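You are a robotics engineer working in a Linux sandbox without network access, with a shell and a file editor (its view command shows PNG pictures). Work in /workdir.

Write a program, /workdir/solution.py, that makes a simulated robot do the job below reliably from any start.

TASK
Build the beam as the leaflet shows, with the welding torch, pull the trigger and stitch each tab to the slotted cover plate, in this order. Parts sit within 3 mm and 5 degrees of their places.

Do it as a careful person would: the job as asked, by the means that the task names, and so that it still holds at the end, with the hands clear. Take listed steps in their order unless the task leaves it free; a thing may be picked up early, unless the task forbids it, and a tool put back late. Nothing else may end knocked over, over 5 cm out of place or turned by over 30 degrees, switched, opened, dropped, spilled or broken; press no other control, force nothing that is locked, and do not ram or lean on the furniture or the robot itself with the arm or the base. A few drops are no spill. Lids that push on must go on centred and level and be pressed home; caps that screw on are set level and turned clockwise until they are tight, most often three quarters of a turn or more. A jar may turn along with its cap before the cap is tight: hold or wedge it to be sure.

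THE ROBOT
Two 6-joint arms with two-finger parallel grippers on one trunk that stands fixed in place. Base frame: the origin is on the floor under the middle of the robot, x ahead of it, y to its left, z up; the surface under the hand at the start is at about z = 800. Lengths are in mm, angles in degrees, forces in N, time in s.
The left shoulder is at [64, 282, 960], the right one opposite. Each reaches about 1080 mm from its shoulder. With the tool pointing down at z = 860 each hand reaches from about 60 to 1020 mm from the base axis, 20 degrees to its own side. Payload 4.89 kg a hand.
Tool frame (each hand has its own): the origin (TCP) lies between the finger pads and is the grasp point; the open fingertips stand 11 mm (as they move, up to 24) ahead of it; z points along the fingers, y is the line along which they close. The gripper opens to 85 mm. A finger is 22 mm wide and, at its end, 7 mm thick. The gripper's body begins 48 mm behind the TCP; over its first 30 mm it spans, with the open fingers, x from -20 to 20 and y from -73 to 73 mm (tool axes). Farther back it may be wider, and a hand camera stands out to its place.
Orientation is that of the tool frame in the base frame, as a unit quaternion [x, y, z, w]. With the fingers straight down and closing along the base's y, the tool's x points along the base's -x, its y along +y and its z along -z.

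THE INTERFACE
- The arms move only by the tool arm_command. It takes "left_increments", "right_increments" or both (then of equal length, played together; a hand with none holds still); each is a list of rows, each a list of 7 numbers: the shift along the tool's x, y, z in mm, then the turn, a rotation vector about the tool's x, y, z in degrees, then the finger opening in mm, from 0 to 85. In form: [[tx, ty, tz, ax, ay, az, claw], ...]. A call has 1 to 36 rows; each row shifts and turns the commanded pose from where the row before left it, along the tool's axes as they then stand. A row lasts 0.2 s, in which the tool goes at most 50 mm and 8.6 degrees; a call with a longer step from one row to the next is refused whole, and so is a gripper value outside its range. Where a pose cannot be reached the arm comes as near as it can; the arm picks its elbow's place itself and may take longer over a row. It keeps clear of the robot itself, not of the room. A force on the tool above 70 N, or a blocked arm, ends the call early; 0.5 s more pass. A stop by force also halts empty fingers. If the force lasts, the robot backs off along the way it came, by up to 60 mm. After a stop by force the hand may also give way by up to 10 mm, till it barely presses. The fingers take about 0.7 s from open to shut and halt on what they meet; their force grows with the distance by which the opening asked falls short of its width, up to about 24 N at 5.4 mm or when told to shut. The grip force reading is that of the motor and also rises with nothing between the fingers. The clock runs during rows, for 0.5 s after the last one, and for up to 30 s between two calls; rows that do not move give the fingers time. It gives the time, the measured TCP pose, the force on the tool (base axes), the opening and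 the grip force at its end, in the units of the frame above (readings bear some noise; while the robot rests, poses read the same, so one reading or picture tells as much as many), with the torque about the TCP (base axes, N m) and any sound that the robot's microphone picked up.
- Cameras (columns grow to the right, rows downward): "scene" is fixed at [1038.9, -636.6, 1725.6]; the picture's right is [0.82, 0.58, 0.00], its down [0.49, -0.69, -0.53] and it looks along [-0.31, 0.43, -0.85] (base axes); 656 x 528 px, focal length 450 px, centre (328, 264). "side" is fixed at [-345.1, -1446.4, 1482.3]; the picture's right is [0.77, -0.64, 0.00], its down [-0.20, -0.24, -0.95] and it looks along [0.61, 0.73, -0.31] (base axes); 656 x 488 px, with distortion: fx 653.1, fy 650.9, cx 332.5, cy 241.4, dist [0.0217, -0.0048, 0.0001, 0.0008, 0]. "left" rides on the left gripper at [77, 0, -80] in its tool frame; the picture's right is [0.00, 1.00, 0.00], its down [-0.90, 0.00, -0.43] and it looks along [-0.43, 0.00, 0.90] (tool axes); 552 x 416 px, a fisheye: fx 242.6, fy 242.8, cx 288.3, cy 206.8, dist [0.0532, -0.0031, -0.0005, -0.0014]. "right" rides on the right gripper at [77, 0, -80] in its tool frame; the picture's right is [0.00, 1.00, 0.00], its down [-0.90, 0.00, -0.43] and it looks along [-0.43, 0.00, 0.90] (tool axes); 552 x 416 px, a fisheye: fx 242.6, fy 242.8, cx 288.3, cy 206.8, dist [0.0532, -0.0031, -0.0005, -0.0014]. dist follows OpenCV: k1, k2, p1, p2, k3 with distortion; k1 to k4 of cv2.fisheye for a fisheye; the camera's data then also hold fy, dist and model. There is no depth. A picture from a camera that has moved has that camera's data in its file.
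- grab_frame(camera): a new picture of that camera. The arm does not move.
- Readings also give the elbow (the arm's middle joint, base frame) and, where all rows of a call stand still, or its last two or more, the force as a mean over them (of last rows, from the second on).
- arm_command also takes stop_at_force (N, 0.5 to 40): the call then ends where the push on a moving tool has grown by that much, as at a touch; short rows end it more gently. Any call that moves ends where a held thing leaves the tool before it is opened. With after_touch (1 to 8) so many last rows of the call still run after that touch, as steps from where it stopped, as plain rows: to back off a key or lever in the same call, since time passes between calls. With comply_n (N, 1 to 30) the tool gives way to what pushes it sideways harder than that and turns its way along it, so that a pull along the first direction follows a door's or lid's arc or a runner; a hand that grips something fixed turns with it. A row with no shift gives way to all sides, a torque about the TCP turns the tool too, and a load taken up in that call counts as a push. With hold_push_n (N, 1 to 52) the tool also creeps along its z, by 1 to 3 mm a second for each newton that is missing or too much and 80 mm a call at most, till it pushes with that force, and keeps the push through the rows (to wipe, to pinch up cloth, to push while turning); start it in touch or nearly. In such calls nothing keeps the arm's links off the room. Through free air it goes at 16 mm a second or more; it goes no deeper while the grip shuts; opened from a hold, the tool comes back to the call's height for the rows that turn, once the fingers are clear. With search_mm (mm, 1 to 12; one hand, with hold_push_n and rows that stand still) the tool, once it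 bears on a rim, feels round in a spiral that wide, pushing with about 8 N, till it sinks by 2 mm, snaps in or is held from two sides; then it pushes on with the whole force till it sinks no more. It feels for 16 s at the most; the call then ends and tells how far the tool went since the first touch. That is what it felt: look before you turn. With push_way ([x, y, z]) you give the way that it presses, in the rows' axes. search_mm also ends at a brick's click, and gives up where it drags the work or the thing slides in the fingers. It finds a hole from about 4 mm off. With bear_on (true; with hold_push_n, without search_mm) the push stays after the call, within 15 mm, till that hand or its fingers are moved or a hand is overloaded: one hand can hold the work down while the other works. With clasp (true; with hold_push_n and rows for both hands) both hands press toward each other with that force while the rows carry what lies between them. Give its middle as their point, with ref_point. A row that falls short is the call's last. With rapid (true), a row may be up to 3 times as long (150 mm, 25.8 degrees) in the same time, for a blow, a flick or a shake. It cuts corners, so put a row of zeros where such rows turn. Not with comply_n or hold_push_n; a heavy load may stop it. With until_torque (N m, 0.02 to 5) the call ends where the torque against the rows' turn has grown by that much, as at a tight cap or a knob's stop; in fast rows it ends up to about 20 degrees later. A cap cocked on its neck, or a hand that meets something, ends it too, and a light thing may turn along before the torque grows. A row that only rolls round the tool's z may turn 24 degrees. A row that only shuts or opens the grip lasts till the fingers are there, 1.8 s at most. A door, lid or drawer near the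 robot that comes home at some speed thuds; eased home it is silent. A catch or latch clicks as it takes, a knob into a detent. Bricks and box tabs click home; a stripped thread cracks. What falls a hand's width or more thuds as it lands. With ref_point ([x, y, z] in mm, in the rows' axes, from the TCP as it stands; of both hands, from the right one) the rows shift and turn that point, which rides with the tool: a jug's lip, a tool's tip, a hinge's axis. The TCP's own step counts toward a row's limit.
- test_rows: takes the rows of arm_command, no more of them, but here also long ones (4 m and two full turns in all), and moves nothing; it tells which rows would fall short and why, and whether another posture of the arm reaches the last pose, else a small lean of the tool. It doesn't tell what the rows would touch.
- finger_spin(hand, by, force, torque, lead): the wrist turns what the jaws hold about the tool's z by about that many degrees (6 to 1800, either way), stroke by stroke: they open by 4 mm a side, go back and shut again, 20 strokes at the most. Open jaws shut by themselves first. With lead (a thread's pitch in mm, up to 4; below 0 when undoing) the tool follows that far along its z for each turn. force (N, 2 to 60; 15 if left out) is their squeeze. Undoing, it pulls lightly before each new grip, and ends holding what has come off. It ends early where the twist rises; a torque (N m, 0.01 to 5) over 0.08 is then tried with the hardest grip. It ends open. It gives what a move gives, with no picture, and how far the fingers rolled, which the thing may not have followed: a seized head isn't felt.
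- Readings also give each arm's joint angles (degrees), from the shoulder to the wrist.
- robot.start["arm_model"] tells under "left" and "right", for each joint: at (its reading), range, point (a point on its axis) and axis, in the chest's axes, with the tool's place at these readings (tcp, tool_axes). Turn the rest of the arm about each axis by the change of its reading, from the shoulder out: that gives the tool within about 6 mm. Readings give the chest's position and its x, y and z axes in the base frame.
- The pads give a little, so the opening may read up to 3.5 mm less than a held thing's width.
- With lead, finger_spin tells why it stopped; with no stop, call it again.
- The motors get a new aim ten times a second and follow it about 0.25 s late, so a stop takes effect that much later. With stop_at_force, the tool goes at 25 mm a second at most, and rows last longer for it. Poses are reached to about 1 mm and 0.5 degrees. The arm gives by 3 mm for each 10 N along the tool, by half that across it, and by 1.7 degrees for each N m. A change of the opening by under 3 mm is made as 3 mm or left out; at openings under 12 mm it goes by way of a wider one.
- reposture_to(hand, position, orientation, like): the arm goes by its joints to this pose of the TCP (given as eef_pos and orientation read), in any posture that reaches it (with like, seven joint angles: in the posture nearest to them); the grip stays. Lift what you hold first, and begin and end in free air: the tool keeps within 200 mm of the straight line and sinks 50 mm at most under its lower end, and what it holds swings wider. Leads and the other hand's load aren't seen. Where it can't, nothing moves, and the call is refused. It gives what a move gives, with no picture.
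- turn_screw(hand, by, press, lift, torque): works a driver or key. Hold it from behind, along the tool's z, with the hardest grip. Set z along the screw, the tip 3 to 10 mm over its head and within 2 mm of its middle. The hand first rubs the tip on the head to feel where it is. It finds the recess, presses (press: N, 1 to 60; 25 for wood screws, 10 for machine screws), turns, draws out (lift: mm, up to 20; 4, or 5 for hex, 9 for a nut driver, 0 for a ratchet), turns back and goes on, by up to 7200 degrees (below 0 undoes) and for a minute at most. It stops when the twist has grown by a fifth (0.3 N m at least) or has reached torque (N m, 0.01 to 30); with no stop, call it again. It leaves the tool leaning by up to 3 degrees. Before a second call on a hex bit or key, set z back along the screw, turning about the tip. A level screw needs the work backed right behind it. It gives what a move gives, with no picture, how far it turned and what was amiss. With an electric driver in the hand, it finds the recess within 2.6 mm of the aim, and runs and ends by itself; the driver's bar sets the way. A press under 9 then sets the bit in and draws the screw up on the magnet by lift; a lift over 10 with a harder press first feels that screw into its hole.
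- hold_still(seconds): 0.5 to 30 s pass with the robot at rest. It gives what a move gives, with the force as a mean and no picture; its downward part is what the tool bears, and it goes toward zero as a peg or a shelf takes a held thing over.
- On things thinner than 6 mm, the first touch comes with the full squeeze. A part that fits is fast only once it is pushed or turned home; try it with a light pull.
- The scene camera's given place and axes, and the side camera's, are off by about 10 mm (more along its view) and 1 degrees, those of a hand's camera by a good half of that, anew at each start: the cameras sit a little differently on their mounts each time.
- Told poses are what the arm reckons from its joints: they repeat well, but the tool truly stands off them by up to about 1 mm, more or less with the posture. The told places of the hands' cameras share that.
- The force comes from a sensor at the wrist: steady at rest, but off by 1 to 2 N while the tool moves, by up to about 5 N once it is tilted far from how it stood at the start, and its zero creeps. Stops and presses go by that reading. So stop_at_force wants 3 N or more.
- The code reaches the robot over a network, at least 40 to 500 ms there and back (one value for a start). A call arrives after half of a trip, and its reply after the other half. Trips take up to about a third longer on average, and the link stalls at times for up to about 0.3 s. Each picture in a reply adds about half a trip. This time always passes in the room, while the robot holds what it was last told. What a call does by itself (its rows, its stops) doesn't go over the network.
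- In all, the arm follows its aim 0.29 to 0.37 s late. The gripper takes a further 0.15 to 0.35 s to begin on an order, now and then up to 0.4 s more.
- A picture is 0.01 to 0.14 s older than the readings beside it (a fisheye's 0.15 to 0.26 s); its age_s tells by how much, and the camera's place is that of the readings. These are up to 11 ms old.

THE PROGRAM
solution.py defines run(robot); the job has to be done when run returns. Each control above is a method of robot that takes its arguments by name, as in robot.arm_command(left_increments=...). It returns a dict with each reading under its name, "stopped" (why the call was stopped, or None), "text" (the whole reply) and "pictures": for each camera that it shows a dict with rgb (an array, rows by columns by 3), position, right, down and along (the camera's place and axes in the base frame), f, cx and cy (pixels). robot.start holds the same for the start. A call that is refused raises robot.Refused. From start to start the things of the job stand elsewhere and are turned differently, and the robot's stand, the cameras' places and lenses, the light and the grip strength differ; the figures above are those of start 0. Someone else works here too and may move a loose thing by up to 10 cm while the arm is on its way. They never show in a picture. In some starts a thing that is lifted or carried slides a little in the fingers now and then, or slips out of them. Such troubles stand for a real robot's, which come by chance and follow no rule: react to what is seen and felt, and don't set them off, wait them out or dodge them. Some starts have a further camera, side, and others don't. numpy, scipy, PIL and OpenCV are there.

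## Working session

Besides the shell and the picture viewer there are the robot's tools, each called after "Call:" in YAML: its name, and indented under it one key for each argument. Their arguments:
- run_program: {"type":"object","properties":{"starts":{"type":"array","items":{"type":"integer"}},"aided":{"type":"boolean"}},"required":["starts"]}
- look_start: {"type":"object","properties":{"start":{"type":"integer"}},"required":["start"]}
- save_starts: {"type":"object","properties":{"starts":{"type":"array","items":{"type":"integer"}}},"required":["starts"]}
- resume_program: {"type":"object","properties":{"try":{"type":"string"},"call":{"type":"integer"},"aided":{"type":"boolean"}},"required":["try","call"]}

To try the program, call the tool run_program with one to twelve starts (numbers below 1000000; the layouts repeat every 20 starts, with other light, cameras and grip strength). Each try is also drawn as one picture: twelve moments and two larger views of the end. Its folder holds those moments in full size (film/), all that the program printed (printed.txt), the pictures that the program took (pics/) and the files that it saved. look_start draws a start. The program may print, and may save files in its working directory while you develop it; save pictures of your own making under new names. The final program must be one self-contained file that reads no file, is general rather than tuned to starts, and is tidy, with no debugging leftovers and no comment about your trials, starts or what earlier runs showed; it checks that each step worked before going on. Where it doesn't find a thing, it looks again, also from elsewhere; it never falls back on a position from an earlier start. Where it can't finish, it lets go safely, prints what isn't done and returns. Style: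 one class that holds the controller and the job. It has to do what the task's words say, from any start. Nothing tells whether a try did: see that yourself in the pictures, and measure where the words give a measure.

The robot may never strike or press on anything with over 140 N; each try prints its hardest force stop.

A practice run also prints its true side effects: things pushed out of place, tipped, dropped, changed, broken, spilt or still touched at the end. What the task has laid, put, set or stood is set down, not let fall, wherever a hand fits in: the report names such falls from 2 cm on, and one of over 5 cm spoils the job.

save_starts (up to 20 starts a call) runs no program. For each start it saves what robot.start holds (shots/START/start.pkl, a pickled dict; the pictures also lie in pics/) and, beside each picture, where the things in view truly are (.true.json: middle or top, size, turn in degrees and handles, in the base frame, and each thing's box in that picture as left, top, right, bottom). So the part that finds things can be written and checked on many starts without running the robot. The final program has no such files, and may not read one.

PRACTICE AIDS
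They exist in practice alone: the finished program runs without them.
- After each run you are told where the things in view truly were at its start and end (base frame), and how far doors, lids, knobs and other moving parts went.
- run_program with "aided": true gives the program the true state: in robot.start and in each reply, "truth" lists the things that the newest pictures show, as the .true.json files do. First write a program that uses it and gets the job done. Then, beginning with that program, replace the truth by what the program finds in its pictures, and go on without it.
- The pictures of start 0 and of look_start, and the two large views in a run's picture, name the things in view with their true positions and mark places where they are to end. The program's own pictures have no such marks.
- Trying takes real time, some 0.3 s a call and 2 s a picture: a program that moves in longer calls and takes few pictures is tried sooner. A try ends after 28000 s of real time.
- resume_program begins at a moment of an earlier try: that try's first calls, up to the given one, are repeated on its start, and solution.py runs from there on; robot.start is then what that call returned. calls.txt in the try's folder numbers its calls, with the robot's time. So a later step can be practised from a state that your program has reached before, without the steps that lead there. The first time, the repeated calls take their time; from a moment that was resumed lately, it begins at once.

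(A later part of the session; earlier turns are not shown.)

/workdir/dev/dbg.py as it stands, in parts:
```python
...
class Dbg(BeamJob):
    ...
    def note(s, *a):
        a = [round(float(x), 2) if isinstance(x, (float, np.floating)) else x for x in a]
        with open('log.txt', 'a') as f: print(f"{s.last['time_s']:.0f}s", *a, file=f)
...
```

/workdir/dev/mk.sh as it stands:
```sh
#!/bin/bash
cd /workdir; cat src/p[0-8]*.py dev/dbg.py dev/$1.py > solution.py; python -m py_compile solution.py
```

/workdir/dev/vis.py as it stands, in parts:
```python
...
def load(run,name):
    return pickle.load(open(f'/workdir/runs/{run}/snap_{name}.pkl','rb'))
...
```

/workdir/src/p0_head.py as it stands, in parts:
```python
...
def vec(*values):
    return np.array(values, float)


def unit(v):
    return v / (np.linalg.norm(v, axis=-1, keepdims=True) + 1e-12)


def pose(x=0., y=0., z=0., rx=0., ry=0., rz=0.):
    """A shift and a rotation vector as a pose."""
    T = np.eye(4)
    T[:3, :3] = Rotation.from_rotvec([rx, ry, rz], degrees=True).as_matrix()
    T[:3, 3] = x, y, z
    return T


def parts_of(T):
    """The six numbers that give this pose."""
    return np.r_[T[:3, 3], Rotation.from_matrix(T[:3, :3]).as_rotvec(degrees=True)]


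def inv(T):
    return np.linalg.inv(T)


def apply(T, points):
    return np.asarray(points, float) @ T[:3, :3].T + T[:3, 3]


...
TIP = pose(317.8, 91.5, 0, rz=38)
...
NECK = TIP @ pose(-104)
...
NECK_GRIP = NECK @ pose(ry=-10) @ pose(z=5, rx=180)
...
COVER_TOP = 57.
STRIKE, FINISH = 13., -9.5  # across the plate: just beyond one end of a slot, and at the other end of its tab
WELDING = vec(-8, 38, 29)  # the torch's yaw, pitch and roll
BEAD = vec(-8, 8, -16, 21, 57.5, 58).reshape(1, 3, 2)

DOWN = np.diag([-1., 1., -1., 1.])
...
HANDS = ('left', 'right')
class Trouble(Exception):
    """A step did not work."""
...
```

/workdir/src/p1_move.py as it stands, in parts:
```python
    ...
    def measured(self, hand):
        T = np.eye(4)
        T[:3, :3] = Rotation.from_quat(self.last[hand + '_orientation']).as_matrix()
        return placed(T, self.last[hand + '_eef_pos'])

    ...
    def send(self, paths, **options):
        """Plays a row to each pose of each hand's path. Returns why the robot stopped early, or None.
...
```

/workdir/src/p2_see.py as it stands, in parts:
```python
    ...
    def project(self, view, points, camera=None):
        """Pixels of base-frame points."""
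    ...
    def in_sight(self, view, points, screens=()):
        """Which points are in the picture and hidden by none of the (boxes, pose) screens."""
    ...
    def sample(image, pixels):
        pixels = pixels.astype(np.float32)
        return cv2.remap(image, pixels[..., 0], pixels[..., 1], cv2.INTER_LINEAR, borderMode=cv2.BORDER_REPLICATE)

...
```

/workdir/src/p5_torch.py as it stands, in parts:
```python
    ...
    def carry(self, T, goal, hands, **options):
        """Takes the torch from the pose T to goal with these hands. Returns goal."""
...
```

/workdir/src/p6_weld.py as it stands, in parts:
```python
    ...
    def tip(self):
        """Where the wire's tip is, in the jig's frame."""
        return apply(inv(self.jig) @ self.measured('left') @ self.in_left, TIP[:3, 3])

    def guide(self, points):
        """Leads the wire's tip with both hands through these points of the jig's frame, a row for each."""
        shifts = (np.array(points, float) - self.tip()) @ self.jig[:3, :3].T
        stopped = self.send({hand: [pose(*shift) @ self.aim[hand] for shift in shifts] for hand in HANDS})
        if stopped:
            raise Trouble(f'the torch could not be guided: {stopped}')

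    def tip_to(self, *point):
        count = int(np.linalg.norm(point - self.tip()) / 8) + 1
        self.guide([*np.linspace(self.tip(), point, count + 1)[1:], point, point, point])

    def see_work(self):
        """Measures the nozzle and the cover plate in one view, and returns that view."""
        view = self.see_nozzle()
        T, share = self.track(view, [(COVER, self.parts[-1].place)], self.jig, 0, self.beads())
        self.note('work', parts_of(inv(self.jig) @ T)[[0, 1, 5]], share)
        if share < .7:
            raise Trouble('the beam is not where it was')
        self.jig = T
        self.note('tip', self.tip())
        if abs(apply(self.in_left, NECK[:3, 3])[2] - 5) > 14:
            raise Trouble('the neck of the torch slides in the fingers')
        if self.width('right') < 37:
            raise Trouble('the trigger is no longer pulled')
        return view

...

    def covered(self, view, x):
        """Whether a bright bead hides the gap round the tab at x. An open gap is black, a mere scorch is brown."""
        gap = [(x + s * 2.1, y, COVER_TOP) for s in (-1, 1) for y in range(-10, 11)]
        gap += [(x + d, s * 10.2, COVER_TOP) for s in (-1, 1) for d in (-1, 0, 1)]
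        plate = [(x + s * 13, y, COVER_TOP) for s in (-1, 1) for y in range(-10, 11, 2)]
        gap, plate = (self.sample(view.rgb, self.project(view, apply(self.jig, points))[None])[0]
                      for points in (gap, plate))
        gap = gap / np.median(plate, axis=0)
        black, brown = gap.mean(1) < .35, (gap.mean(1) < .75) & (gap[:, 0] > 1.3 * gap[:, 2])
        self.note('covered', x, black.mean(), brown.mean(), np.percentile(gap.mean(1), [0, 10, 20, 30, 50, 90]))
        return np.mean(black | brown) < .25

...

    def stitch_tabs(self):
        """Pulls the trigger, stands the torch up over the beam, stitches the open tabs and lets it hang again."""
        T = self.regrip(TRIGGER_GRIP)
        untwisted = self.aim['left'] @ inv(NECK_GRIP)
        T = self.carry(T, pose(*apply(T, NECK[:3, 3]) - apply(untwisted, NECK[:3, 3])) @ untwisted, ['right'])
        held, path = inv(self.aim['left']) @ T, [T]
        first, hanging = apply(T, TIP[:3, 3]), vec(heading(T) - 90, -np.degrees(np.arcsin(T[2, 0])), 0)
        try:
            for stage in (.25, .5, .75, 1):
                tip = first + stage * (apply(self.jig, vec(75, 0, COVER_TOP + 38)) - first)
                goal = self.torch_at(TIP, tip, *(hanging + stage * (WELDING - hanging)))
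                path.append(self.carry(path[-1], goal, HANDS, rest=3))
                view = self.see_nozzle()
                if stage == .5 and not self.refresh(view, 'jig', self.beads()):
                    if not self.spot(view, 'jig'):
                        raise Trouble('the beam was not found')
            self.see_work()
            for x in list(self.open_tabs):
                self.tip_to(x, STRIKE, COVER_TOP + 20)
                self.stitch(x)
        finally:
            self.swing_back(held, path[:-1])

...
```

```bash
cd /workdir; cat dev/t21.py; awk '/pic 52 /,/pic 66 /' runs/058_start9/log.txt | cut -c1-220 | grep -E "wire|tip|lag"
```

```text
from off import *
run=sys.argv[1]; ims=[]
for n in [int(a) for a in sys.argv[2:]]:
    j,v=V(run,n); ims.append(rect(j,v,j.jig,(-105,105),(-25,25),5,57))
grid(ims,1,'a.png')
486s wire [ 0.3  -0.71  0.83  1.33 -1.99  0.67] 0.91 elev 0.38 [1.1, -3.0, 2.1] [-1.5, 2.4, -11.5] -0.41 16.1 40.1
490s wire [ 0.24 -0.65  0.72  1.33 -2.46  0.79] 0.88 elev 14.65 [-2.4, -1.9, 4.9] [2.1, 2.3, -15.2] -0.38 15.6 40.1
494s wire [ 0.15 -0.72  1.08  1.34 -3.93  1.06] 0.92 elev 28.12 [-6.6, 1.1, 6.0] [6.5, -0.3, -17.3] -0.43 15.6 39.6
497s wire [ 0.1  -0.62  1.2   1.35 -5.05  1.1 ] 0.91 elev 40.86 [-9.8, 2.7, 5.9] [8.6, -1.9, -19.6] -0.21 15.6 39.6
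497s wire [ 0.09 -0.62  1.22  1.35 -5.03  1.11] 0.91 elev 40.88 [-9.8, 2.7, 5.9] [8.6, -1.9, -19.6] -0.21 15.6 39.6
497s tip [ 83.81   5.81 106.13]
497s   lag [ 1.43 -0.81 -2.33] [-3.32  2.05  2.89]
502s wire [ 0.1  -0.66  1.28  1.35 -5.14  1.14] 0.93 elev 40.91 [-8.6, 1.3, 6.1] [7.6, -0.9, -18.6] -0.23 15.6 39.6
502s tip [75.17 13.14 64.24]
502s   lag [ 1.84 -1.1  -2.94] [-2.94  2.17  2.9 ]
515s wire [ 0.09 -0.66  1.39  1.38 -7.61  0.94] 0.9 elev 38.45 [-8.5, 1.8, 6.3] [7.1, -1.9, -18.6] -0.21 15.6 39.1
515s tip [105.48   5.64  79.05]
515s   lag [ 1.21 -0.7  -2.9 ] [-3.53  2.37  2.04]
520s wire [ 0.12 -0.63  1.58  1.38 -7.15  0.92] 0.92 elev 38.85 [-9.2, 3.4, 5.4] [7.7, -2.6, -18.1] -0.26 15.6 39.1
520s tip [24.65 13.22 63.29]
520s   lag [ 1.15 -0.68 -2.  ] [-3.19  2.01  2.6 ]
534s wire [ 0.1  -0.65  1.79  1.4  -9.48  0.83] 0.93 elev 36.54 [-7.7, 3.0, 5.0] [7.4, -2.5, -18.8] -0.31 15.6 39.6
534s tip [55.26  5.6  78.67]
534s   lag [ 1.72 -0.67 -2.26] [-3.12  2.41  2.54]
539s wire [ 0.16 -0.58  1.92  1.39 -9.02  0.92] 0.91 elev 37.0 [-9.4, 3.9, 5.3] [8.9, -1.9, -17.7] -0.19 15.6 39.1
539s tip [-25.97  12.91  63.06]
539s   lag [ 1.32 -0.74 -2.27] [-3.61  1.68  2.03]
552s wire [ 0.15 -0.59  2.1   1.4  -9.55  0.9 ] 0.88 elev 36.42 [-8.8, 2.8, 4.8] [8.1, -1.5, -18.1] -0.26 15.6 39.1
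552s tip [ 3.51  5.29 76.33]
552s   lag [ 1.62 -0.91 -1.83] [-2.88  2.1   2.63]
558s wire [ 0.24 -0.6   2.44  1.38 -8.48  1.05] 0.85 elev 37.51 [-9.9, 3.2, 5.6] [10.5, -1.2, -17.6] -0.31 15.6 38.9
558s tip [-75.83  13.3   62.42]
558s   lag [ 1.7  -1.24 -1.93] [-3.16  1.25  2.46]
574s wire [ 0.21 -0.62  2.41  1.38 -9.29  1.15] 0.9 elev 36.69 [-10.0, 3.3, 4.0] [9.2, -1.8, -16.8] -0.25 15.6 39.1
574s tip [-46.85   5.81  76.3 ]
574s   lag [ 1.99 -0.52 -2.26] [-3.48  2.28  2.58]
589s wire [ 0.38 -0.63  3.44  1.74 -0.2  -3.31] 0.92 elev -13.88 [0.5, -2.9, -4.8] [0.4, -0.2, -0.8] -0.55 17.3 84.7
```

```bash
cd /workdir/dev; python t21.py 058_start12 58 60 62 63 85; grep -E "in hand|insert|seated" ../runs/058_start12/log.txt | cut -c1-120 | head -40; grep -n "" ../runs/058_start12/calls.txt | awk -F'[: ]' '$3>495 && $3<560' | tr '\n' ';'
```

```text
91s pic 16 left insert line_up look_from
91s in hand [ 0.    0.23  0.   -0.    0.    0.18] 0.68
93s pic 17 left fit_part insert line_up
93s in hand [ 0.    0.19  0.   -0.    0.   -0.03] 0.75
102s insert (0, 0) 0.1 [-0.04  0.18 -0.12  0.04  0.07  0.09] [-0.3, 0.0, 2.7]
107s pic 18 left seated look_beside look_from
107s seated [ 0.05  0.42  0.72 -0.08 -0.02  0.03] 0.83
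130s pic 20 left insert line_up look_from
130s in hand [ 0.    0.17  0.    0.   -0.    0.08] 0.68
132s pic 21 left fit_part insert line_up
132s in hand [ 0.    0.03  0.    0.   -0.    0.02] 0.69
141s insert (0, 0) 2.6 [ 0.29 -0.06 -2.63 -0.21 -0.2   0.14] [-0.4, -0.3, -1.3]
149s insert (0.8, 0) 2.5 [-0.31  0.34 -2.53 -0.05 -0.04  0.13] [0.5, -3.9, -2.4]
157s insert (-0.8, 0) 2.6 [ 0.29 -0.06 -2.62 -0.21  0.13 -0.03] [-0.8, 2.9, -1.5]
165s insert (1.6, 0) 4.5 [-0.82  0.13 -4.53 -0.13 -0.28  0.14] [0.2, -3.4, -3.1]
173s insert (-1.6, 0) 2.5 [ 0.49  0.34 -2.52  0.12  0.13 -0.19] [-0.3, 0.7, -2.1]
182s pic 22 left seated look_beside look_from
182s seated [-0.08 -0.03  1.35 -0.08  0.02  0.23] 0.76
204s pic 24 left insert line_up look_from
204s in hand [-0.    0.09  0.    0.   -0.   -0.02] 0.75
206s pic 25 left fit_part insert line_up
206s in hand [ 0.   -0.08  0.    0.    0.   -0.04] 0.82
216s insert (0, 0) -0.0 [-0.16 -0.04  0.    0.19 -0.    0.19] [-0.2, -0.5, 0.4]
222s pic 26 left seated look_beside look_from
222s seated [ 0.29  0.11  1.31  0.05  0.16 -0.  ] 0.81
245s pic 28 left insert line_up look_from
245s in hand [ 0.   -0.05  0.   -0.    0.    0.05] 0.78
247s pic 29 left fit_part insert line_up
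247s in hand [-0.   -0.18  0.    0.   -0.    0.04] 0.81
257s insert (0, 0) -0.0 [ 0.18  0.19  0.   -0.1  -0.08 -0.28] [0.0, -0.3, 0.4]
262s pic 30 left seated look_beside look_from
262s seated [ 0.14  0.14  1.5  -0.01  0.08  0.01] 0.84
285s pic 32 left insert line_up look_from
285s in hand [ 0.   -0.03  0.   -0.   -0.    0.01] 0.82
288s pic 33 left fit_part insert line_up
288s in hand [ 0.   -0.13  0.   -0.   -0.    0.  ] 0.79
297s insert (0, 0) 5.9 [ 0.12 -0.56 -5.9   0.1  -0.06 -0.03] [-0.1, -0.7, 0.6]
302s pic 34 left seated look_beside look_from
302s seated [-0.19  0.4   0.53  0.39  0.33 -0.08] 0.79
326s pic 36 left insert line_up look_from
278:278 499.2 s arm_command;279:279 501.4 s arm_command;280:280 505.0 s hold_still;281:281 505.1 s grab_frame;282:282 508.7 s arm_command;283:283 510.5 s arm_command;284:284 510.6 s grab_frame;285:285 518.1 s arm_command;286:286 520.3 s arm_command;287:287 523.9 s hold_still;288:288 524.0 s grab_frame;289:289 531.7 s arm_command;290:290 533.5 s arm_command;291:291 533.6 s grab_frame;292:292 541.0 s arm_command;293:293 543.2 s arm_command;294:294 546.8 s hold_still;295:295 546.9 s grab_frame;296:296 552.7 s arm_command;297:297 554.5 s arm_command;298:298 554.7 s grab_frame;299:299 556.2 s arm_command;
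```

View /workdir/pics/a.png

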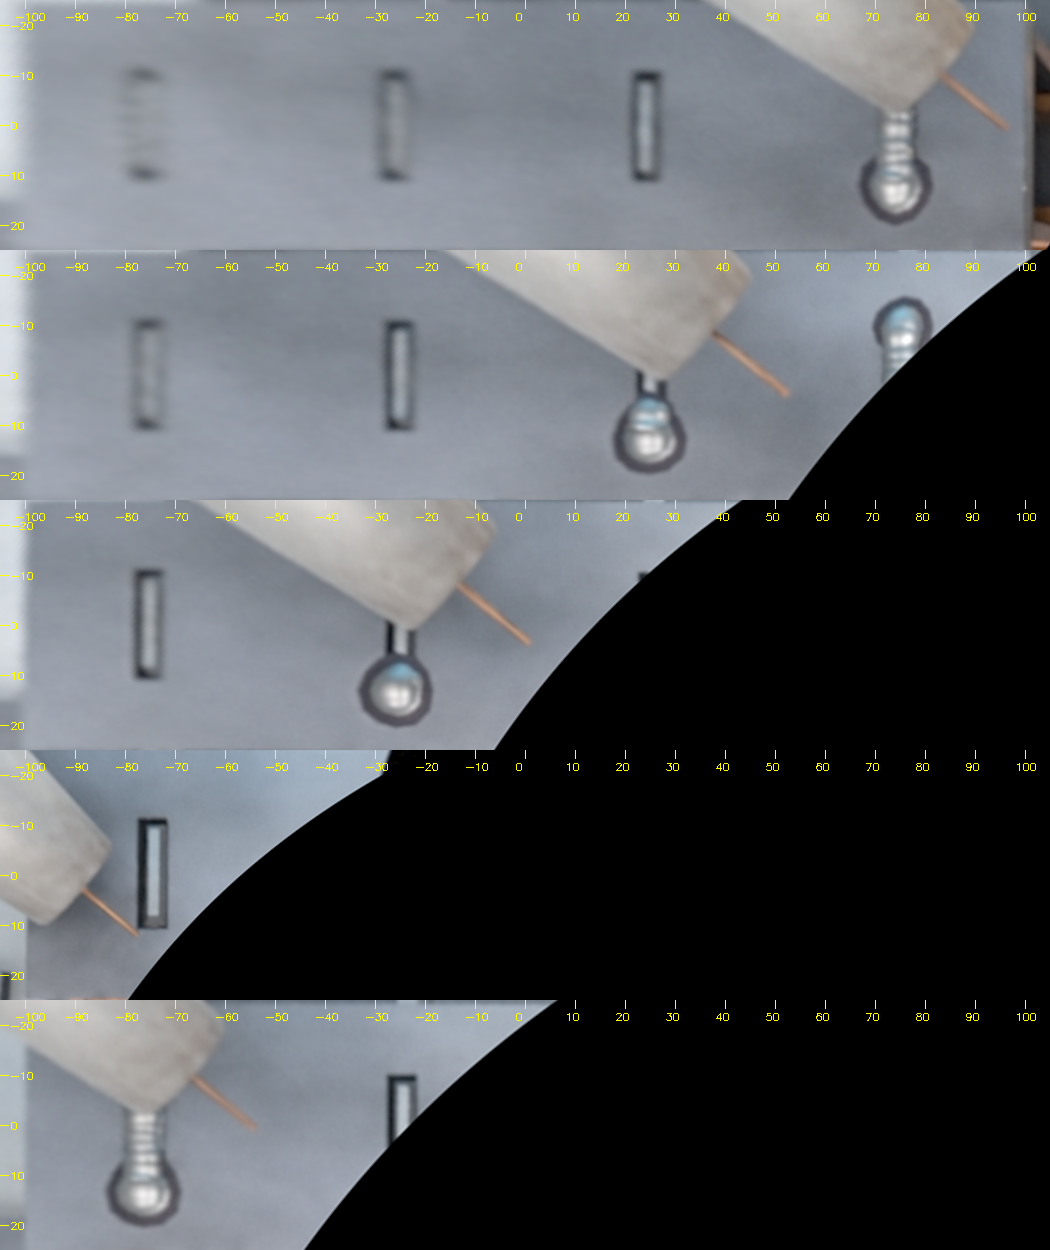

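```bash
cd /workdir; cat > dev/r12.py <<'E'
def run(robot):
    j = Dbg(robot)
    d = pickle.load(open('/workdir/runs/058_start12/v059.pkl', 'rb'))
    j.mount = d['mount']; j.jig = d['jig']; j.board = d['board']; j.in_left = d['more']['in_left']
    for p in j.parts: p.state = 'placed'
    j.opening = {'left': 0, 'right': 0}; j.struck = {75.}
    j.see_work()
    x, depth = 25., 1.5
    start, end, up = vec(x, STRIKE, COVER_TOP), vec(x, FINISH, COVER_TOP), vec(0, 0, 1)
    seam = np.linspace(start, end, 26) + (3.5 - depth) * up
    pts = [start + 3 * up, start + 1.5 * up, start, start - depth * up, *seam[1::2], end + 8 * up, end + 16 * up]
    t0 = j.tip(); aims = dict(j.aim)
    for p in pts:
        shift = (p - t0) @ j.jig[:3, :3].T
        j.send({h: [pose(*shift) @ aims[h]] for h in HANDS})
        r = robot.grab_frame(camera='scene'); tr = {t['name']: t for t in r.get('truth') or []}
        g = apply(inv(j.jig), vec(*tr['gas nozzle']['centre'])) - apply(inv(j.jig) @ j.measured('left') @ j.in_left @ TIP, (-31.5, 0, 0)) if 'gas nozzle' in tr else None
        print(f"{j.last['time_s']:.1f}", p, j.tip(), g, vec(*j.last['left_force']) + j.last['right_force'], j.last['left_force'], [l for l in j.last['text'].split('\n') if l.startswith('heard')])
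    j.tip_to(x, STRIKE, COVER_TOP + 10)
    j.see_work()
E
dev/mk.sh r12
```

```text
(no output)
```

Call:
resume_program:
  try: "058_start12"
  call: 284
  aided: true

```text
start 12: the program ran to its end; ended at 536 s after 41 calls; force stops 0; side effects: torch trigger is still touched; picture: runs/059_start12/film.png
truly, at the start (base frame, mm): long notched rail middle [715.0, 397.0, 829.0], turned 0.0 degrees; long notched rail middle [715.0, 357.0, 829.0], turned 0.0 degrees; short cross rib middle [634.0, 287.0, 831.0], turned -90.0 degrees; short cross rib middle [688.0, 287.0, 831.0], turned -90.0 degrees; short cross rib middle [742.0, 287.0, 831.0], turned -90.0 degrees; short cross rib middle [796.0, 287.0, 831.0], turned -90.0 degrees; slotted cover plate middle [715.0, 191.0, 827.0], turned 0.0 degrees; welding torch middle [845.0, -141.0, 814.0], turned -144.0 degrees; steel test coupon middle [650.0, -185.0, 803.0], turned -86.0 degrees; beam jig middle [685.0, 15.0, 813.0], turned -90.0 degrees; gas nozzle middle [820.0, 33.0, 813.0], turned -144.0 degrees; steel test coupon middle [810.0, -208.0, 803.0], turned -114.0 degrees; welding magnet middle [655.0, 476.0, 808.0], turned 10.0 degrees; torch trigger middle [861.0, -218.0, 815.0], slid to -0.0 (shut 0.0, open 4.0); trigger mode dial middle [830.0, 595.0, 1068.0], turned to 0.0 degrees (shut 0.0, open 70.0); beam parts board middle [715.0, 285.0, 812.0], turned -90.0 degrees
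truly, at the end (base frame, mm): long notched rail middle [665.0, 14.0, 832.0], turned -90.0 degrees; long notched rail middle [705.0, 14.0, 832.0], turned -90.0 degrees; short cross rib middle [686.0, -61.0, 834.0], turned 0.0 degrees; short cross rib middle [685.0, -11.0, 834.0], turned 0.0 degrees; short cross rib middle [685.0, 39.0, 834.0], turned 0.0 degrees; short cross rib middle [685.0, 89.0, 834.0], turned 0.0 degrees; slotted cover plate middle [685.0, 14.0, 854.0], turned -90.0 degrees; welding torch middle [700.0, -114.0, 1000.0], turned -150.0 degrees; torch trigger middle [715.0, -174.0, 1049.0], slid to 4.0 (shut 0.0, open 4.0); gas nozzle middle [688.0, 22.0, 889.0], turned -151.0 degrees; beam jig middle [685.0, 14.0, 813.0], turned -90.0 degrees; steel test coupon middle [650.0, -185.0, 803.0], turned -86.0 degrees; steel test coupon middle [810.0, -208.0, 803.0], turned -114.0 degrees; flat steel plate middle [957.0, -186.0, 803.0], turned -71.0 degrees; pliers middle [732.0, -412.0, 808.0], turned -82.0 degrees; wire brush middle [645.0, -450.0, 820.0], turned 93.0 degrees
truly, parts that move: torch trigger slides from 0 (shut) to 4 (open) mm: -0 at the start, -0 to 4 on the way, 4 at the end; trigger mode dial turns from 0 (shut) to 70 (open) degrees: 0 at the start, 0 to 0 on the way, 0 at the end; gas test button slides from 0 (shut) to 4 (open) mm: -0 at the start, -0 to -0 on the way, -0 at the end
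512.1 [25. 13. 60.] [24.81 13.15 60.39] [ 0.73 -0.08 -1.35] [  3.2   0.7 -10.1] [-7.9, 7.7, 5.5] []
513.3 [25.  13.  58.5] [25.09 13.47 58.68] [ 0.42 -0.36 -1.64] [  2.5   0.4 -10.4] [-7.8, 7.8, 5.3] []
514.5 [25. 13. 57.] [25.56 12.64 57.86] [ 1.03  0.37 -0.83] [ 2.9 -0.3 -8. ] [-8.9, 7.3, 7.3] []
515.6 [25.  13.  55.5] [26.02 12.78 57.32] [ 0.61  0.25 -0.24] [ 3.5 -0.7 -6.7] [-8.1, 7.8, 7.6] []
516.8 [25.  12.1 59. ] [25.27 12.07 59.21] [ 0.27 -0.05 -0.22] [  3.3   0.3 -10.6] [-8.3, 7.9, 5.7] []
518.0 [25.  10.3 59. ] [24.91 10.09 58.51] [ 0.58  0.91 -0.59] [  2.2   0.3 -10.4] [-8.6, 8.1, 6.0] []
519.2 [25.   8.5 59. ] [25.45  7.94 58.98] [2.15 1.02 2.  ] [  2.5   0.2 -10.7] [-8.9, 8.1, 5.0] []
520.3 [25.   6.7 59. ] [25.62  6.02 59.87] [3.04 0.97 2.16] [  2.8   0.1 -10.1] [-8.7, 6.8, 5.7] []
521.5 [25.   4.9 59. ] [24.96  4.31 59.14] [2.69 0.64 2.85] [  2.    0.1 -10.5] [-8.6, 7.0, 5.5] []
522.7 [25.   3.1 59. ] [25.54  2.72 58.77] [3.13 1.27 2.26] [  2.3  -0.3 -10.4] [-8.5, 7.0, 5.1] []
523.9 [25.   1.3 59. ] [25.46  0.77 59.35] [3.28 1.18 2.71] [  2.6   0.  -10.2] [-7.9, 7.1, 5.1] []
525.0 [25.  -0.5 59. ] [25.88 -1.01 58.79] [2.85 0.96 3.25] [  2.5  -0.2 -10.2] [-8.1, 6.6, 5.7] []
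526.2 [25.  -2.3 59. ] [25.59 -2.81 59.39] [3.15 0.76 2.65] [  2.7  -0.2 -10.4] [-8.0, 6.3, 6.0] []
527.4 [25.  -4.1 59. ] [25.85 -4.79 59.4 ] [2.89 0.69 2.58] [  2.4   0.3 -10.9] [-8.2, 6.8, 5.8] []
528.5 [25.  -5.9 59. ] [25.42 -6.71 58.99] [3.35 1.66 2.05] [  2.5  -0.3 -10.3] [-8.1, 7.1, 5.9] []
529.7 [25.  -7.7 59. ] [25.72 -8.21 59.59] [3.05 1.16 2.45] [  1.9  -0.2 -10.1] [-8.5, 6.8, 5.6] []
530.9 [25.  -9.5 59. ] [ 25.93 -10.01  59.19] [2.85 0.96 2.85] [  2.7  -0.2 -10.1] [-7.8, 6.5, 5.6] []
532.1 [25.  -9.5 65. ] [ 25.88 -10.09  64.7 ] [2.89 0.99 2.28] [  3.3   0.2 -11.1] [-7.6, 6.7, 5.9] []
533.2 [25.  -9.5 73. ] [ 26.23 -10.11  73.09] [3.55 1.06 2.95] [  2.9   0.6 -11.3] [-7.7, 7.4, 5.3] []
```

```bash
cd /workdir; cat > dev/r12.py <<'E'
def run(robot):
    j = Dbg(robot)
    d = pickle.load(open('/workdir/runs/058_start12/v059.pkl', 'rb'))
    j.mount = d['mount']; j.jig = d['jig']; j.board = d['board']; j.in_left = d['more']['in_left']
    for p in j.parts: p.state = 'placed'
    j.opening = {'left': 0, 'right': 0}; j.struck = {75.}
    j.see_work()
    t0 = j.tip(); aims = dict(j.aim)
    def step(p, pic=None):
        p = vec(*p)
        shift = (p - t0) @ j.jig[:3, :3].T
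        j.send({h: [pose(*shift) @ aims[h]] for h in HANDS})
        r = robot.grab_frame(camera='left'); tr = {t['name']: t for t in r.get('truth') or []}
        g = apply(inv(j.jig), vec(*tr['gas nozzle']['centre'])) - apply(inv(j.jig) @ j.measured('left') @ j.in_left @ TIP, (-31.5, 0, 0)) if 'gas nozzle' in tr else None
        print(f"{j.last['time_s']:.1f}", p, j.tip(), g, vec(*j.last['left_force']) + j.last['right_force'], [l for l in j.last['text'].split('\n') if l.startswith('heard')])
    # no strike: hover over the slot
    for y in (13, 11, 9, 7, 5): step((25, y, 60.5))
    step((25, 13, 64))
    # plain plate: strike and drag
    for p in ((5, 13, 64), (5, 13, 60), (5, 13, 58.5), (5, 13, 57), (5, 13, 55.5), (5, 12.1, 59), (5, 10.3, 59), (5, 8.5, 59), (5, 6.7, 59), (5, 4.9, 59), (5, 3.1, 59), (5, 1.3, 59), (5, 1.3, 70)): step(p)
    j.see_work()
E
dev/mk.sh r12
```

```text
(no output)
```

Call:
resume_program:
  try: "058_start12"
  call: 284
  aided: true

```text
start 12: the program ran to its end; ended at 533 s after 40 calls; force stops 0; side effects: torch trigger is still touched; picture: runs/060_start12/film.png
truly, at the start (base frame, mm): long notched rail middle [715.0, 397.0, 829.0], turned 0.0 degrees; long notched rail middle [715.0, 357.0, 829.0], turned 0.0 degrees; short cross rib middle [634.0, 287.0, 831.0], turned -90.0 degrees; short cross rib middle [688.0, 287.0, 831.0], turned -90.0 degrees; short cross rib middle [742.0, 287.0, 831.0], turned -90.0 degrees; short cross rib middle [796.0, 287.0, 831.0], turned -90.0 degrees; slotted cover plate middle [715.0, 191.0, 827.0], turned 0.0 degrees; welding torch middle [845.0, -141.0, 814.0], turned -144.0 degrees; steel test coupon middle [650.0, -185.0, 803.0], turned -86.0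 degrees; beam jig middle [685.0, 15.0, 813.0], turned -90.0 degrees; gas nozzle middle [820.0, 33.0, 813.0], turned -144.0 degrees; steel test coupon middle [810.0, -208.0, 803.0], turned -114.0 degrees; welding magnet middle [655.0, 476.0, 808.0], turned 10.0 degrees; torch trigger middle [861.0, -218.0, 815.0], slid to -0.0 (shut 0.0, open 4.0); trigger mode dial middle [830.0, 595.0, 1068.0], turned to 0.0 degrees (shut 0.0, open 70.0); beam parts board middle [715.0, 285.0, 812.0], turned -90.0 degrees
truly, at the end (base frame, mm): long notched rail middle [665.0, 14.0, 832.0], turned -90.0 degrees; long notched rail middle [705.0, 14.0, 832.0], turned -90.0 degrees; short cross rib middle [686.0, -61.0, 834.0], turned 0.0 degrees; short cross rib middle [685.0, -11.0, 834.0], turned 0.0 degrees; short cross rib middle [685.0, 39.0, 834.0], turned 0.0 degrees; short cross rib middle [685.0, 89.0, 834.0], turned 0.0 degrees; slotted cover plate middle [685.0, 14.0, 854.0], turned -90.0 degrees; welding torch middle [711.0, -132.0, 1003.0], turned -147.0 degrees; torch trigger middle [726.0, -192.0, 1053.0], slid to 4.0 (shut 0.0, open 4.0); gas nozzle middle [697.0, 5.0, 894.0], turned -147.0 degrees; beam jig middle [685.0, 14.0, 813.0], turned -90.0 degrees; steel test coupon middle [650.0, -185.0, 803.0], turned -86.0 degrees; steel test coupon middle [810.0, -208.0, 803.0], turned -114.0 degrees; flat steel plate middle [957.0, -186.0, 803.0], turned -71.0 degrees; pliers middle [732.0, -412.0, 808.0], turned -82.0 degrees; wire brush middle [645.0, -450.0, 820.0], turned 93.0 degrees
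truly, parts that move: torch trigger slides from 0 (shut) to 4 (open) mm: -0 at the start, -0 to 4 on the way, 4 at the end; trigger mode dial turns from 0 (shut) to 70 (open) degrees: 0 at the start, 0 to 0 on the way, 0 at the end
512.0 [25.  13.  60.5] [24.93 12.56 60.71] [ 0.35  0.42 -0.9 ] [  2.9   0.9 -10.2] []
513.2 [25.  11.  60.5] [24.94 10.76 60.71] [ 0.35  0.22 -0.9 ] [  2.8   0.3 -10.3] []
514.3 [25.   9.  60.5] [24.88  8.66 60.27] [ 0.4   0.29 -0.5 ] [  2.7   0.1 -11. ] []
515.5 [25.   7.  60.5] [24.79  6.31 61.28] [ 0.59  0.63 -1.45] [  2.3   0.  -10.4] []
516.7 [25.   5.  60.5] [25.3   4.51 60.78] [ 0.1   0.42 -0.95] [  3.1   0.4 -10.8] []
517.9 [25. 13. 64.] [25.05 12.21 64.28] [ 0.29  0.72 -1.45] [  3.6   0.2 -10.7] []
519.0 [ 5. 13. 64.] [ 5.1  12.81 64.42] [ 0.2   0.08 -0.57] [  3.6   0.2 -11.5] []
520.2 [ 5. 13. 60.] [ 5.47 13.51 60.55] [-0.15 -0.59 -0.67] [  3.1   0.4 -10.3] []
521.4 [ 5.  13.  58.5] [ 5.28 13.01 58.85] [ 0.05 -0.09 -0.97] [  2.5   0.4 -10.4] []
522.5 [ 5. 13. 57.] [ 5.74 12.67 57.74] [ 0.63  0.15 -0.89] [ 3.1 -0.1 -9.1] []
523.7 [ 5.  13.  55.5] [ 5.39 13.06 57.23] [ 0.99 -0.18 -0.32] [ 3.8 -0.1 -7.3] []
524.9 [ 5.  12.1 59. ] [ 5.08 12.3  59.15] [ 0.24  0.61 -0.27] [  3.    0.8 -10.8] []
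526.1 [ 5.  10.3 59. ] [ 5.06 10.1  59.08] [ 0.29  0.72 -0.25] [  2.7   0.4 -10.6] []
527.2 [ 5.   8.5 59. ] [ 5.28  8.   59.38] [ 0.09  0.82 -0.55] [  3.2   0.  -11.2] []
528.4 [ 5.   6.7 59. ] [ 4.99  5.99 58.78] [ 0.39  0.83 -0.95] [  2.6   0.4 -10.8] []
529.6 [ 5.   4.9 59. ] [ 5.49  4.5  59.18] [ 0.9   0.33 -0.35] [  2.6   0.3 -10.6] []
530.8 [ 5.   3.1 59. ] [ 5.28  2.79 59.42] [ 0.15  0.05 -0.54] [  2.6   0.6 -10.4] []
531.9 [ 5.   1.3 59. ] [ 4.95  0.62 58.99] [ 0.41  0.18 -1.21] [  2.5  -0.2 -10.5] []
533.1 [ 5.   1.3 70. ] [ 4.81  1.09 70.28] [5.58 3.75 3.55] [  3.1   0.8 -11.2] []
```

```bash
cd /workdir; for s in 9 10 25; do echo == $s; grep -E " insert \(0, 0\)|regrip [0-9]" runs/058_start$s/log.txt | cut -c1-40 | tr '\n' ';'; echo; grep -E " wire " runs/058_start$s/log.txt | cut -c1-78; done; grep "regrip [0-9]" runs/058_start12/log.txt
```

```text
== 9
96s insert (0, 0) 4.3 [ 0.53  0.11 -4.31;167s insert (0, 0) 7.1 [-0.25  0.23 -7.1;240s insert (0, 0) 0.1 [-0.27  0.46 -0.1;278s insert (0, 0) -0.1 [ 0.21  0.01  0.;318s insert (0, 0) -0.3 [-0.26  0.02  0.;357s insert (0, 0) 0.0 [-0.39 -0.13 -0.0;393s insert (0, 0) 0.5 [ 0.08 -0.15 -0.5;482s regrip 41.5 12.3 [0.9, -0.9, -0.6];611s regrip 35.5 22.0 [0.2, -1.1, -1.0];
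464s wire [ 0.73 -0.65  1.65  0.04  0.18 -2.92] 0.93 elev -13.68 [0.7, -3.0, -
470s wire [ 0.74 -0.62  1.63  1.26  0.08 -2.98] 0.91 elev -13.66 [0.8, -3.3, 0
486s wire [ 0.3  -0.71  0.83  1.33 -1.99  0.67] 0.91 elev 0.38 [1.1, -3.0, 2.1
490s wire [ 0.24 -0.65  0.72  1.33 -2.46  0.79] 0.88 elev 14.65 [-2.4, -1.9, 4
494s wire [ 0.15 -0.72  1.08  1.34 -3.93  1.06] 0.92 elev 28.12 [-6.6, 1.1, 6.
497s wire [ 0.1  -0.62  1.2   1.35 -5.05  1.1 ] 0.91 elev 40.86 [-9.8, 2.7, 5.
497s wire [ 0.09 -0.62  1.22  1.35 -5.03  1.11] 0.91 elev 40.88 [-9.8, 2.7, 5.
502s wire [ 0.1  -0.66  1.28  1.35 -5.14  1.14] 0.93 elev 40.91 [-8.6, 1.3, 6.
515s wire [ 0.09 -0.66  1.39  1.38 -7.61  0.94] 0.9 elev 38.45 [-8.5, 1.8, 6.3
520s wire [ 0.12 -0.63  1.58  1.38 -7.15  0.92] 0.92 elev 38.85 [-9.2, 3.4, 5.
534s wire [ 0.1  -0.65  1.79  1.4  -9.48  0.83] 0.93 elev 36.54 [-7.7, 3.0, 5.
539s wire [ 0.16 -0.58  1.92  1.39 -9.02  0.92] 0.91 elev 37.0 [-9.4, 3.9, 5.3
552s wire [ 0.15 -0.59  2.1   1.4  -9.55  0.9 ] 0.88 elev 36.42 [-8.8, 2.8, 4.
558s wire [ 0.24 -0.6   2.44  1.38 -8.48  1.05] 0.85 elev 37.51 [-9.9, 3.2, 5.
574s wire [ 0.21 -0.62  2.41  1.38 -9.29  1.15] 0.9 elev 36.69 [-10.0, 3.3, 4.
589s wire [ 0.38 -0.63  3.44  1.74 -0.2  -3.31] 0.92 elev -13.88 [0.5, -2.9, -
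598s wire [ 0.42 -0.65  3.5   2.02 -0.07 -3.35] 0.92 elev -13.74 [1.1, -2.7, -
== 10
110s insert (0, 0) 0.3 [ 0.16 -0.18 -0.3;152s insert (0, 0) -0.1 [-0.07  0.05  0.;194s insert (0, 0) -0.0 [-0.34 -0.32  0.;238s insert (0, 0) 0.3 [ 0.23  0.36 -0.3;277s insert (0, 0) 0.2 [ 0.16 -0.11 -0.2;320s insert (0, 0) -0.1 [ 0.02 -0.09  0.;362s insert (0, 0) 0.6 [-0.37 -0.17 -0.6;475s regrip 40.9 14.3 [-0.2, 0.6, -0.6];607s regrip 35.6 25.1 [-0.9, 0.6, -0.6];
455s wire [ 0.78 -0.72  1.24  0.01  0.94 -1.  ] 0.97 elev -12.75 [-1.2, -1.3, 
461s wire [ 0.77 -0.73  1.22  0.22  0.95 -1.14] 0.9 elev -12.81 [-1.1, -1.5, -
480s wire [ 0.25 -0.67  0.48  0.46 -1.95  0.21] 0.88 elev -0.43 [-0.5, -2.8, 1
484s wire [ 0.28 -0.66  0.75  0.45 -2.96  0.66] 0.94 elev 14.01 [-3.4, -2.5, 4
488s wire [ 0.19 -0.65  0.8   0.45 -3.99  0.93] 0.9 elev 27.92 [-5.9, 0.4, 6.3
492s wire [ 0.26 -0.73  1.44  0.44 -4.34  1.34] 0.9 elev 41.74 [-8.0, 4.1, 7.0
492s wire [ 0.26 -0.73  1.4   0.44 -4.4   1.32] 0.9 elev 41.69 [-8.0, 4.1, 7.0
497s wire [ 0.27 -0.67  1.15  0.45 -4.81  1.1 ] 0.95 elev 41.35 [-7.1, 3.6, 7.
511s wire [ 0.24 -0.7   1.37  0.45 -5.02  1.2 ] 0.9 elev 41.3 [-7.4, 3.3, 8.7]
517s wire [ 0.27 -0.67  1.34  0.46 -5.07  1.06] 0.92 elev 41.14 [-8.3, 3.7, 6.
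531s wire [ 0.28 -0.65  1.54  0.45 -5.13  1.18] 0.89 elev 41.2 [-7.4, 3.6, 6.6
537s wire [ 0.27 -0.62  1.42  0.46 -5.13  1.07] 0.93 elev 41.07 [-8.9, 4.2, 6.
551s wire [ 0.31 -0.73  1.79  0.45 -4.96  1.27] 0.89 elev 41.25 [-8.8, 4.7, 6.
557s wire [ 0.29 -0.59  1.75  0.45 -4.95  1.14] 0.93 elev 41.24 [-10.3, 4.9, 5
570s wire [ 0.28 -0.62  1.68  0.46 -5.48  1.19] 0.88 elev 40.74 [-9.4, 4.8, 6.
587s wire [ 0.45 -0.68  2.27  0.56  0.35 -1.32] 0.88 elev -13.46 [-1.2, -1.8, 
597s wire [ 0.54 -0.67  2.56 -0.49  0.75 -1.53] 0.91 elev -13.08 [-1.3, -1.2, 
== 25
114s insert (0, 0) 0.3 [-0.12  0.36 -0.3;160s insert (0, 0) 0.1 [ 0.26 -0.16 -0.1;209s insert (0, 0) 0.2 [-0.46 -0.1  -0.2;252s insert (0, 0) 0.1 [-0.2   0.02 -0.1;298s insert (0, 0) 0.1 [ 0.1  -0.08 -0.1;341s insert (0, 0) -0.2 [-0.08 -0.38  0.;389s insert (0, 0) 0.9 [ 0.2   0.05 -0.9;493s regrip 41.9 24.2 [0.6, -1.0, -1.3];633s regrip 35.6 39.7 [-0.9, -2.5, -0.9];
470s wire [ 0.86 -0.31 -0.36  0.04 -0.54 -1.69] 0.95 elev -14.51 [-1.6, -0.7, 
480s wire [ 1.14 -0.33  0.03  1.34 -0.12 -2.34] 0.93 elev -14.29 [-1.2, -0.6, 
498s wire [ 0.86 -0.34 -0.32  1.03 -2.52  0.75] 0.92 elev -1.33 [-1.6, 1.2, 2.
503s wire [ 0.91 -0.26 -0.07  1.03 -3.25  1.06] 0.97 elev 13.43 [-4.4, 2.4, 3.
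508s wire [ 0.93 -0.26 -0.14  1.03 -4.24  1.11] 0.92 elev 27.38 [-5.2, 4.4, 3.
512s wire [ 0.95 -0.27  0.21  1.04 -4.75  1.19] 0.86 elev 41.05 [-8.2, 7.4, 2.
512s wire [ 0.96 -0.27  0.05  1.04 -5.03  1.23] 0.91 elev 40.77 [-8.2, 7.4, 2.
521s wire [ 0.91 -0.28  0.16  1.04 -4.76  1.14] 0.94 elev 40.97 [-7.2, 6.4, 2.
535s wire [ 0.94 -0.32  0.21  1.04 -5.39  1.32] 0.93 elev 40.54 [-8.6, 6.9, 2.
541s wire [ 0.97 -0.24  0.2   1.04 -5.71  1.34] 0.98 elev 40.37 [-8.5, 7.5, 2.
554s wire [ 1.05 -0.23  0.69  1.04 -5.4   1.32] 0.9 elev 40.57 [-8.2, 8.2, 1.9
560s wire [ 1.1  -0.23  0.68  1.04 -5.6   1.32] 0.96 elev 40.43 [-8.7, 8.9, 1.
574s wire [ 1.2  -0.28  1.22  1.03 -5.37  1.51] 0.9 elev 40.59 [-8.1, 8.2, 1.0
580s wire [ 1.26 -0.23  1.42  1.03 -5.26  1.42] 0.92 elev 40.71 [-10.5, 8.9, 1
594s wire [ 1.27 -0.24  1.55  1.04 -6.04  1.37] 0.93 elev 39.94 [-10.1, 8.3, 1
613s wire [ 1.63 -0.45  2.56  1.2   1.52 -2.61] 0.96 elev -12.95 [-2.1, -1.1, 
623s wire [ 1.52 -0.41  2.24  1.42  1.26 -2.9 ] 0.93 elev -13.25 [-2.1, -1.0, 
465s regrip 42.2 15.6 [-0.2, -2.4, -0.8]
590s regrip 35.7 32.1 [0.7, -0.7, 1.4]
699s regrip 42.2 15.3 [0.4, -2.2, -0.6]
772s regrip 35.7 32.4 [0.7, -1.4, 1.2]
```

```bash
cd /workdir; python - <<'E'
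import re
s=open('src/p6_weld.py').read()
a=s.index("    def covered(self, view, x):"); b=s.index("    def stitch_tabs(self):")
new='''    def hover(self, x):
        """Brings the wire over the near end of the tab at x, steep enough to touch first. Returns the last view."""
        spot = vec(x, STRIKE, COVER_TOP + 10)
        for _ in range(5):
            self.tip_to(*spot)
            view = self.see_work()
            T = view.tool @ self.in_left
            wire = T @ TIP
            lack = WIRE_SLOPE + np.degrees(np.arcsin(wire[2, 0]))
            if lack > 3:
                self.note('steepen', lack)
                turned = pose(0, 0, 0, *lack * unit(np.cross(vec(0, 0, 1), wire[:3, 0])))
                self.carry(T, pose(*wire[:3, 3]) @ turned @ pose(*-wire[:3, 3]) @ T, HANDS, turn=1.5)
            elif np.linalg.norm(spot - self.tip()) < 2.5:
                return view
        raise Trouble('the wire does not stay over its tab')

    def covered(self, view, x):
        """Whether a bright bead hides the dark gap beside the tab at x all along."""
        across, along = np.meshgrid(np.arange(-12, 12.1, .5), np.arange(-8, 8.1))
        points = apply(self.jig, np.stack([x + across, along, np.full(along.shape, COVER_TOP)], -1))
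        shade = self.sample(view.rgb, self.project(view, points)).mean(2)
        darkest = shade[:, np.abs(across[0]) <= 3].min(1) / np.median(shade[:, np.abs(across[0]) >= 8])
        self.note('covered', x, x in self.struck, darkest, self.in_sight(view, points[:, 18:31].reshape(-1, 3)).mean())
        return np.mean(darkest < .55) < .2

    def stitch(self, x):
        """Strikes the arc with a touch and draws the wire along just above the tab at x, till a bead covers it."""
        start, end, up = vec(x, STRIKE, COVER_TOP), vec(x, FINISH, COVER_TOP), vec(0, 0, 1)
        depths = [1.5, 1.5, 3., 3.]
        while not (self.covered(self.hover(x), x) and x in self.struck):
            if not depths:
                raise Trouble('the torch lays no bead')
            depth = depths.pop(0)
            self.struck.add(x)
            seam = np.linspace(start, end, 26) + (3.5 - depth) * up
            self.guide([start + 6 * up, start + 3 * up, start, start - depth * up, start - depth * up, *seam[1:],
                        seam[-1], end + 8 * up, end + 16 * up])
            self.last = self.robot.hold_still(seconds=3)
        self.open_tabs.remove(x)

'''
s=s[:a]+new+s[b:]
s=s.replace("if share < .7:\n            raise Trouble('the beam is not","if share < .55:\n            raise Trouble('the beam is not")
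s=s.replace("""        if abs(apply(self.in_left, NECK[:3, 3])[2] - 5) > 14:
""","""        slide = parts_of(inv(NECK) @ NECK_GRIP @ self.in_left @ NECK)
        if abs(slide[2]) > 14 or abs(slide[4]) > 18:
""")
open('src/p6_weld.py','w').write(s)
s=open('src/p0_head.py').read()
s=s.replace("WELDING = vec(-8, 38, 29)  # the torch's yaw, pitch and roll\n","WELDING = vec(-8, 38, 29)  # the torch's yaw, pitch and roll\nWIRE_SLOPE = 41.  # much flatter, and the nozzle's rim would touch before the wire\n")
open('src/p0_head.py','w').write(s)
E
cat > dev/r12.py <<'E'
def run(robot):
    j = Dbg(robot)
    d = pickle.load(open('/workdir/runs/058_start12/v059.pkl', 'rb'))
    j.mount = d['mount']; j.jig = d['jig']; j.board = d['board']; j.in_left = d['more']['in_left']
    for p in j.parts: p.state = 'placed'
    j.opening = {'left': 0, 'right': 0}; j.struck = {75.}
    j.see_work()
    try:
        for x in list(j.open_tabs):
            j.tip_to(x, STRIKE, COVER_TOP + 20)
            j.stitch(x)
    except Trouble as t: print(t)
E
dev/mk.sh r12
```

```text
(no output)
```

Call:
resume_program:
  try: "058_start12"
  call: 284

```text
start 12: the program ran to its end; ended at 573 s after 27 calls; force stops 0; side effects: torch trigger is still touched; picture: runs/061_start12/film.png
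truly, at the start (base frame, mm): long notched rail middle [715.0, 397.0, 829.0], turned 0.0 degrees; long notched rail middle [715.0, 357.0, 829.0], turned 0.0 degrees; short cross rib middle [634.0, 287.0, 831.0], turned -90.0 degrees; short cross rib middle [688.0, 287.0, 831.0], turned -90.0 degrees; short cross rib middle [742.0, 287.0, 831.0], turned -90.0 degrees; short cross rib middle [796.0, 287.0, 831.0], turned -90.0 degrees; slotted cover plate middle [715.0, 191.0, 827.0], turned 0.0 degrees; welding torch middle [845.0, -141.0, 814.0], turned -144.0 degrees; steel test coupon middle [650.0, -185.0, 803.0], turned -86.0 degrees; beam jig middle [685.0, 15.0, 813.0], turned -90.0 degrees; gas nozzle middle [820.0, 33.0, 813.0], turned -144.0 degrees; steel test coupon middle [810.0, -208.0, 803.0], turned -114.0 degrees; welding magnet middle [655.0, 476.0, 808.0], turned 10.0 degrees; torch trigger middle [861.0, -218.0, 815.0], slid to -0.0 (shut 0.0, open 4.0); trigger mode dial middle [830.0, 595.0, 1068.0], turned to 0.0 degrees (shut 0.0, open 70.0); beam parts board middle [715.0, 285.0, 812.0], turned -90.0 degrees
truly, at the end (base frame, mm): long notched rail middle [665.0, 14.0, 832.0], turned -90.0 degrees; long notched rail middle [705.0, 14.0, 832.0], turned -90.0 degrees; short cross rib middle [686.0, -61.0, 834.0], turned 0.0 degrees; short cross rib middle [685.0, -11.0, 834.0], turned 0.0 degrees; short cross rib middle [685.0, 39.0, 834.0], turned 0.0 degrees; short cross rib middle [685.0, 89.0, 834.0], turned 0.0 degrees; slotted cover plate middle [685.0, 14.0, 854.0], turned -90.0 degrees; welding torch middle [701.0, -215.0, 998.0], turned -147.0 degrees; torch trigger middle [715.0, -274.0, 1049.0], slid to 4.0 (shut 0.0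, open 4.0); gas nozzle middle [688.0, -80.0, 886.0], turned -147.0 degrees; steel test coupon middle [650.0, -185.0, 803.0], turned -86.0 degrees; steel test coupon middle [810.0, -208.0, 803.0], turned -114.0 degrees; beam jig middle [685.0, 14.0, 813.0], turned -90.0 degrees; pliers middle [732.0, -412.0, 808.0], turned -82.0 degrees; wire brush middle [645.0, -450.0, 820.0], turned 93.0 degrees; flat steel plate middle [957.0, -186.0, 803.0], turned -71.0 degrees
truly, parts that move: torch trigger slides from 0 (shut) to 4 (open) mm: -0 at the start, -0 to 4 on the way, 4 at the end; trigger mode dial turns from 0 (shut) to 70 (open) degrees: 0 at the start, 0 to 0 on the way, 0 at the end
```

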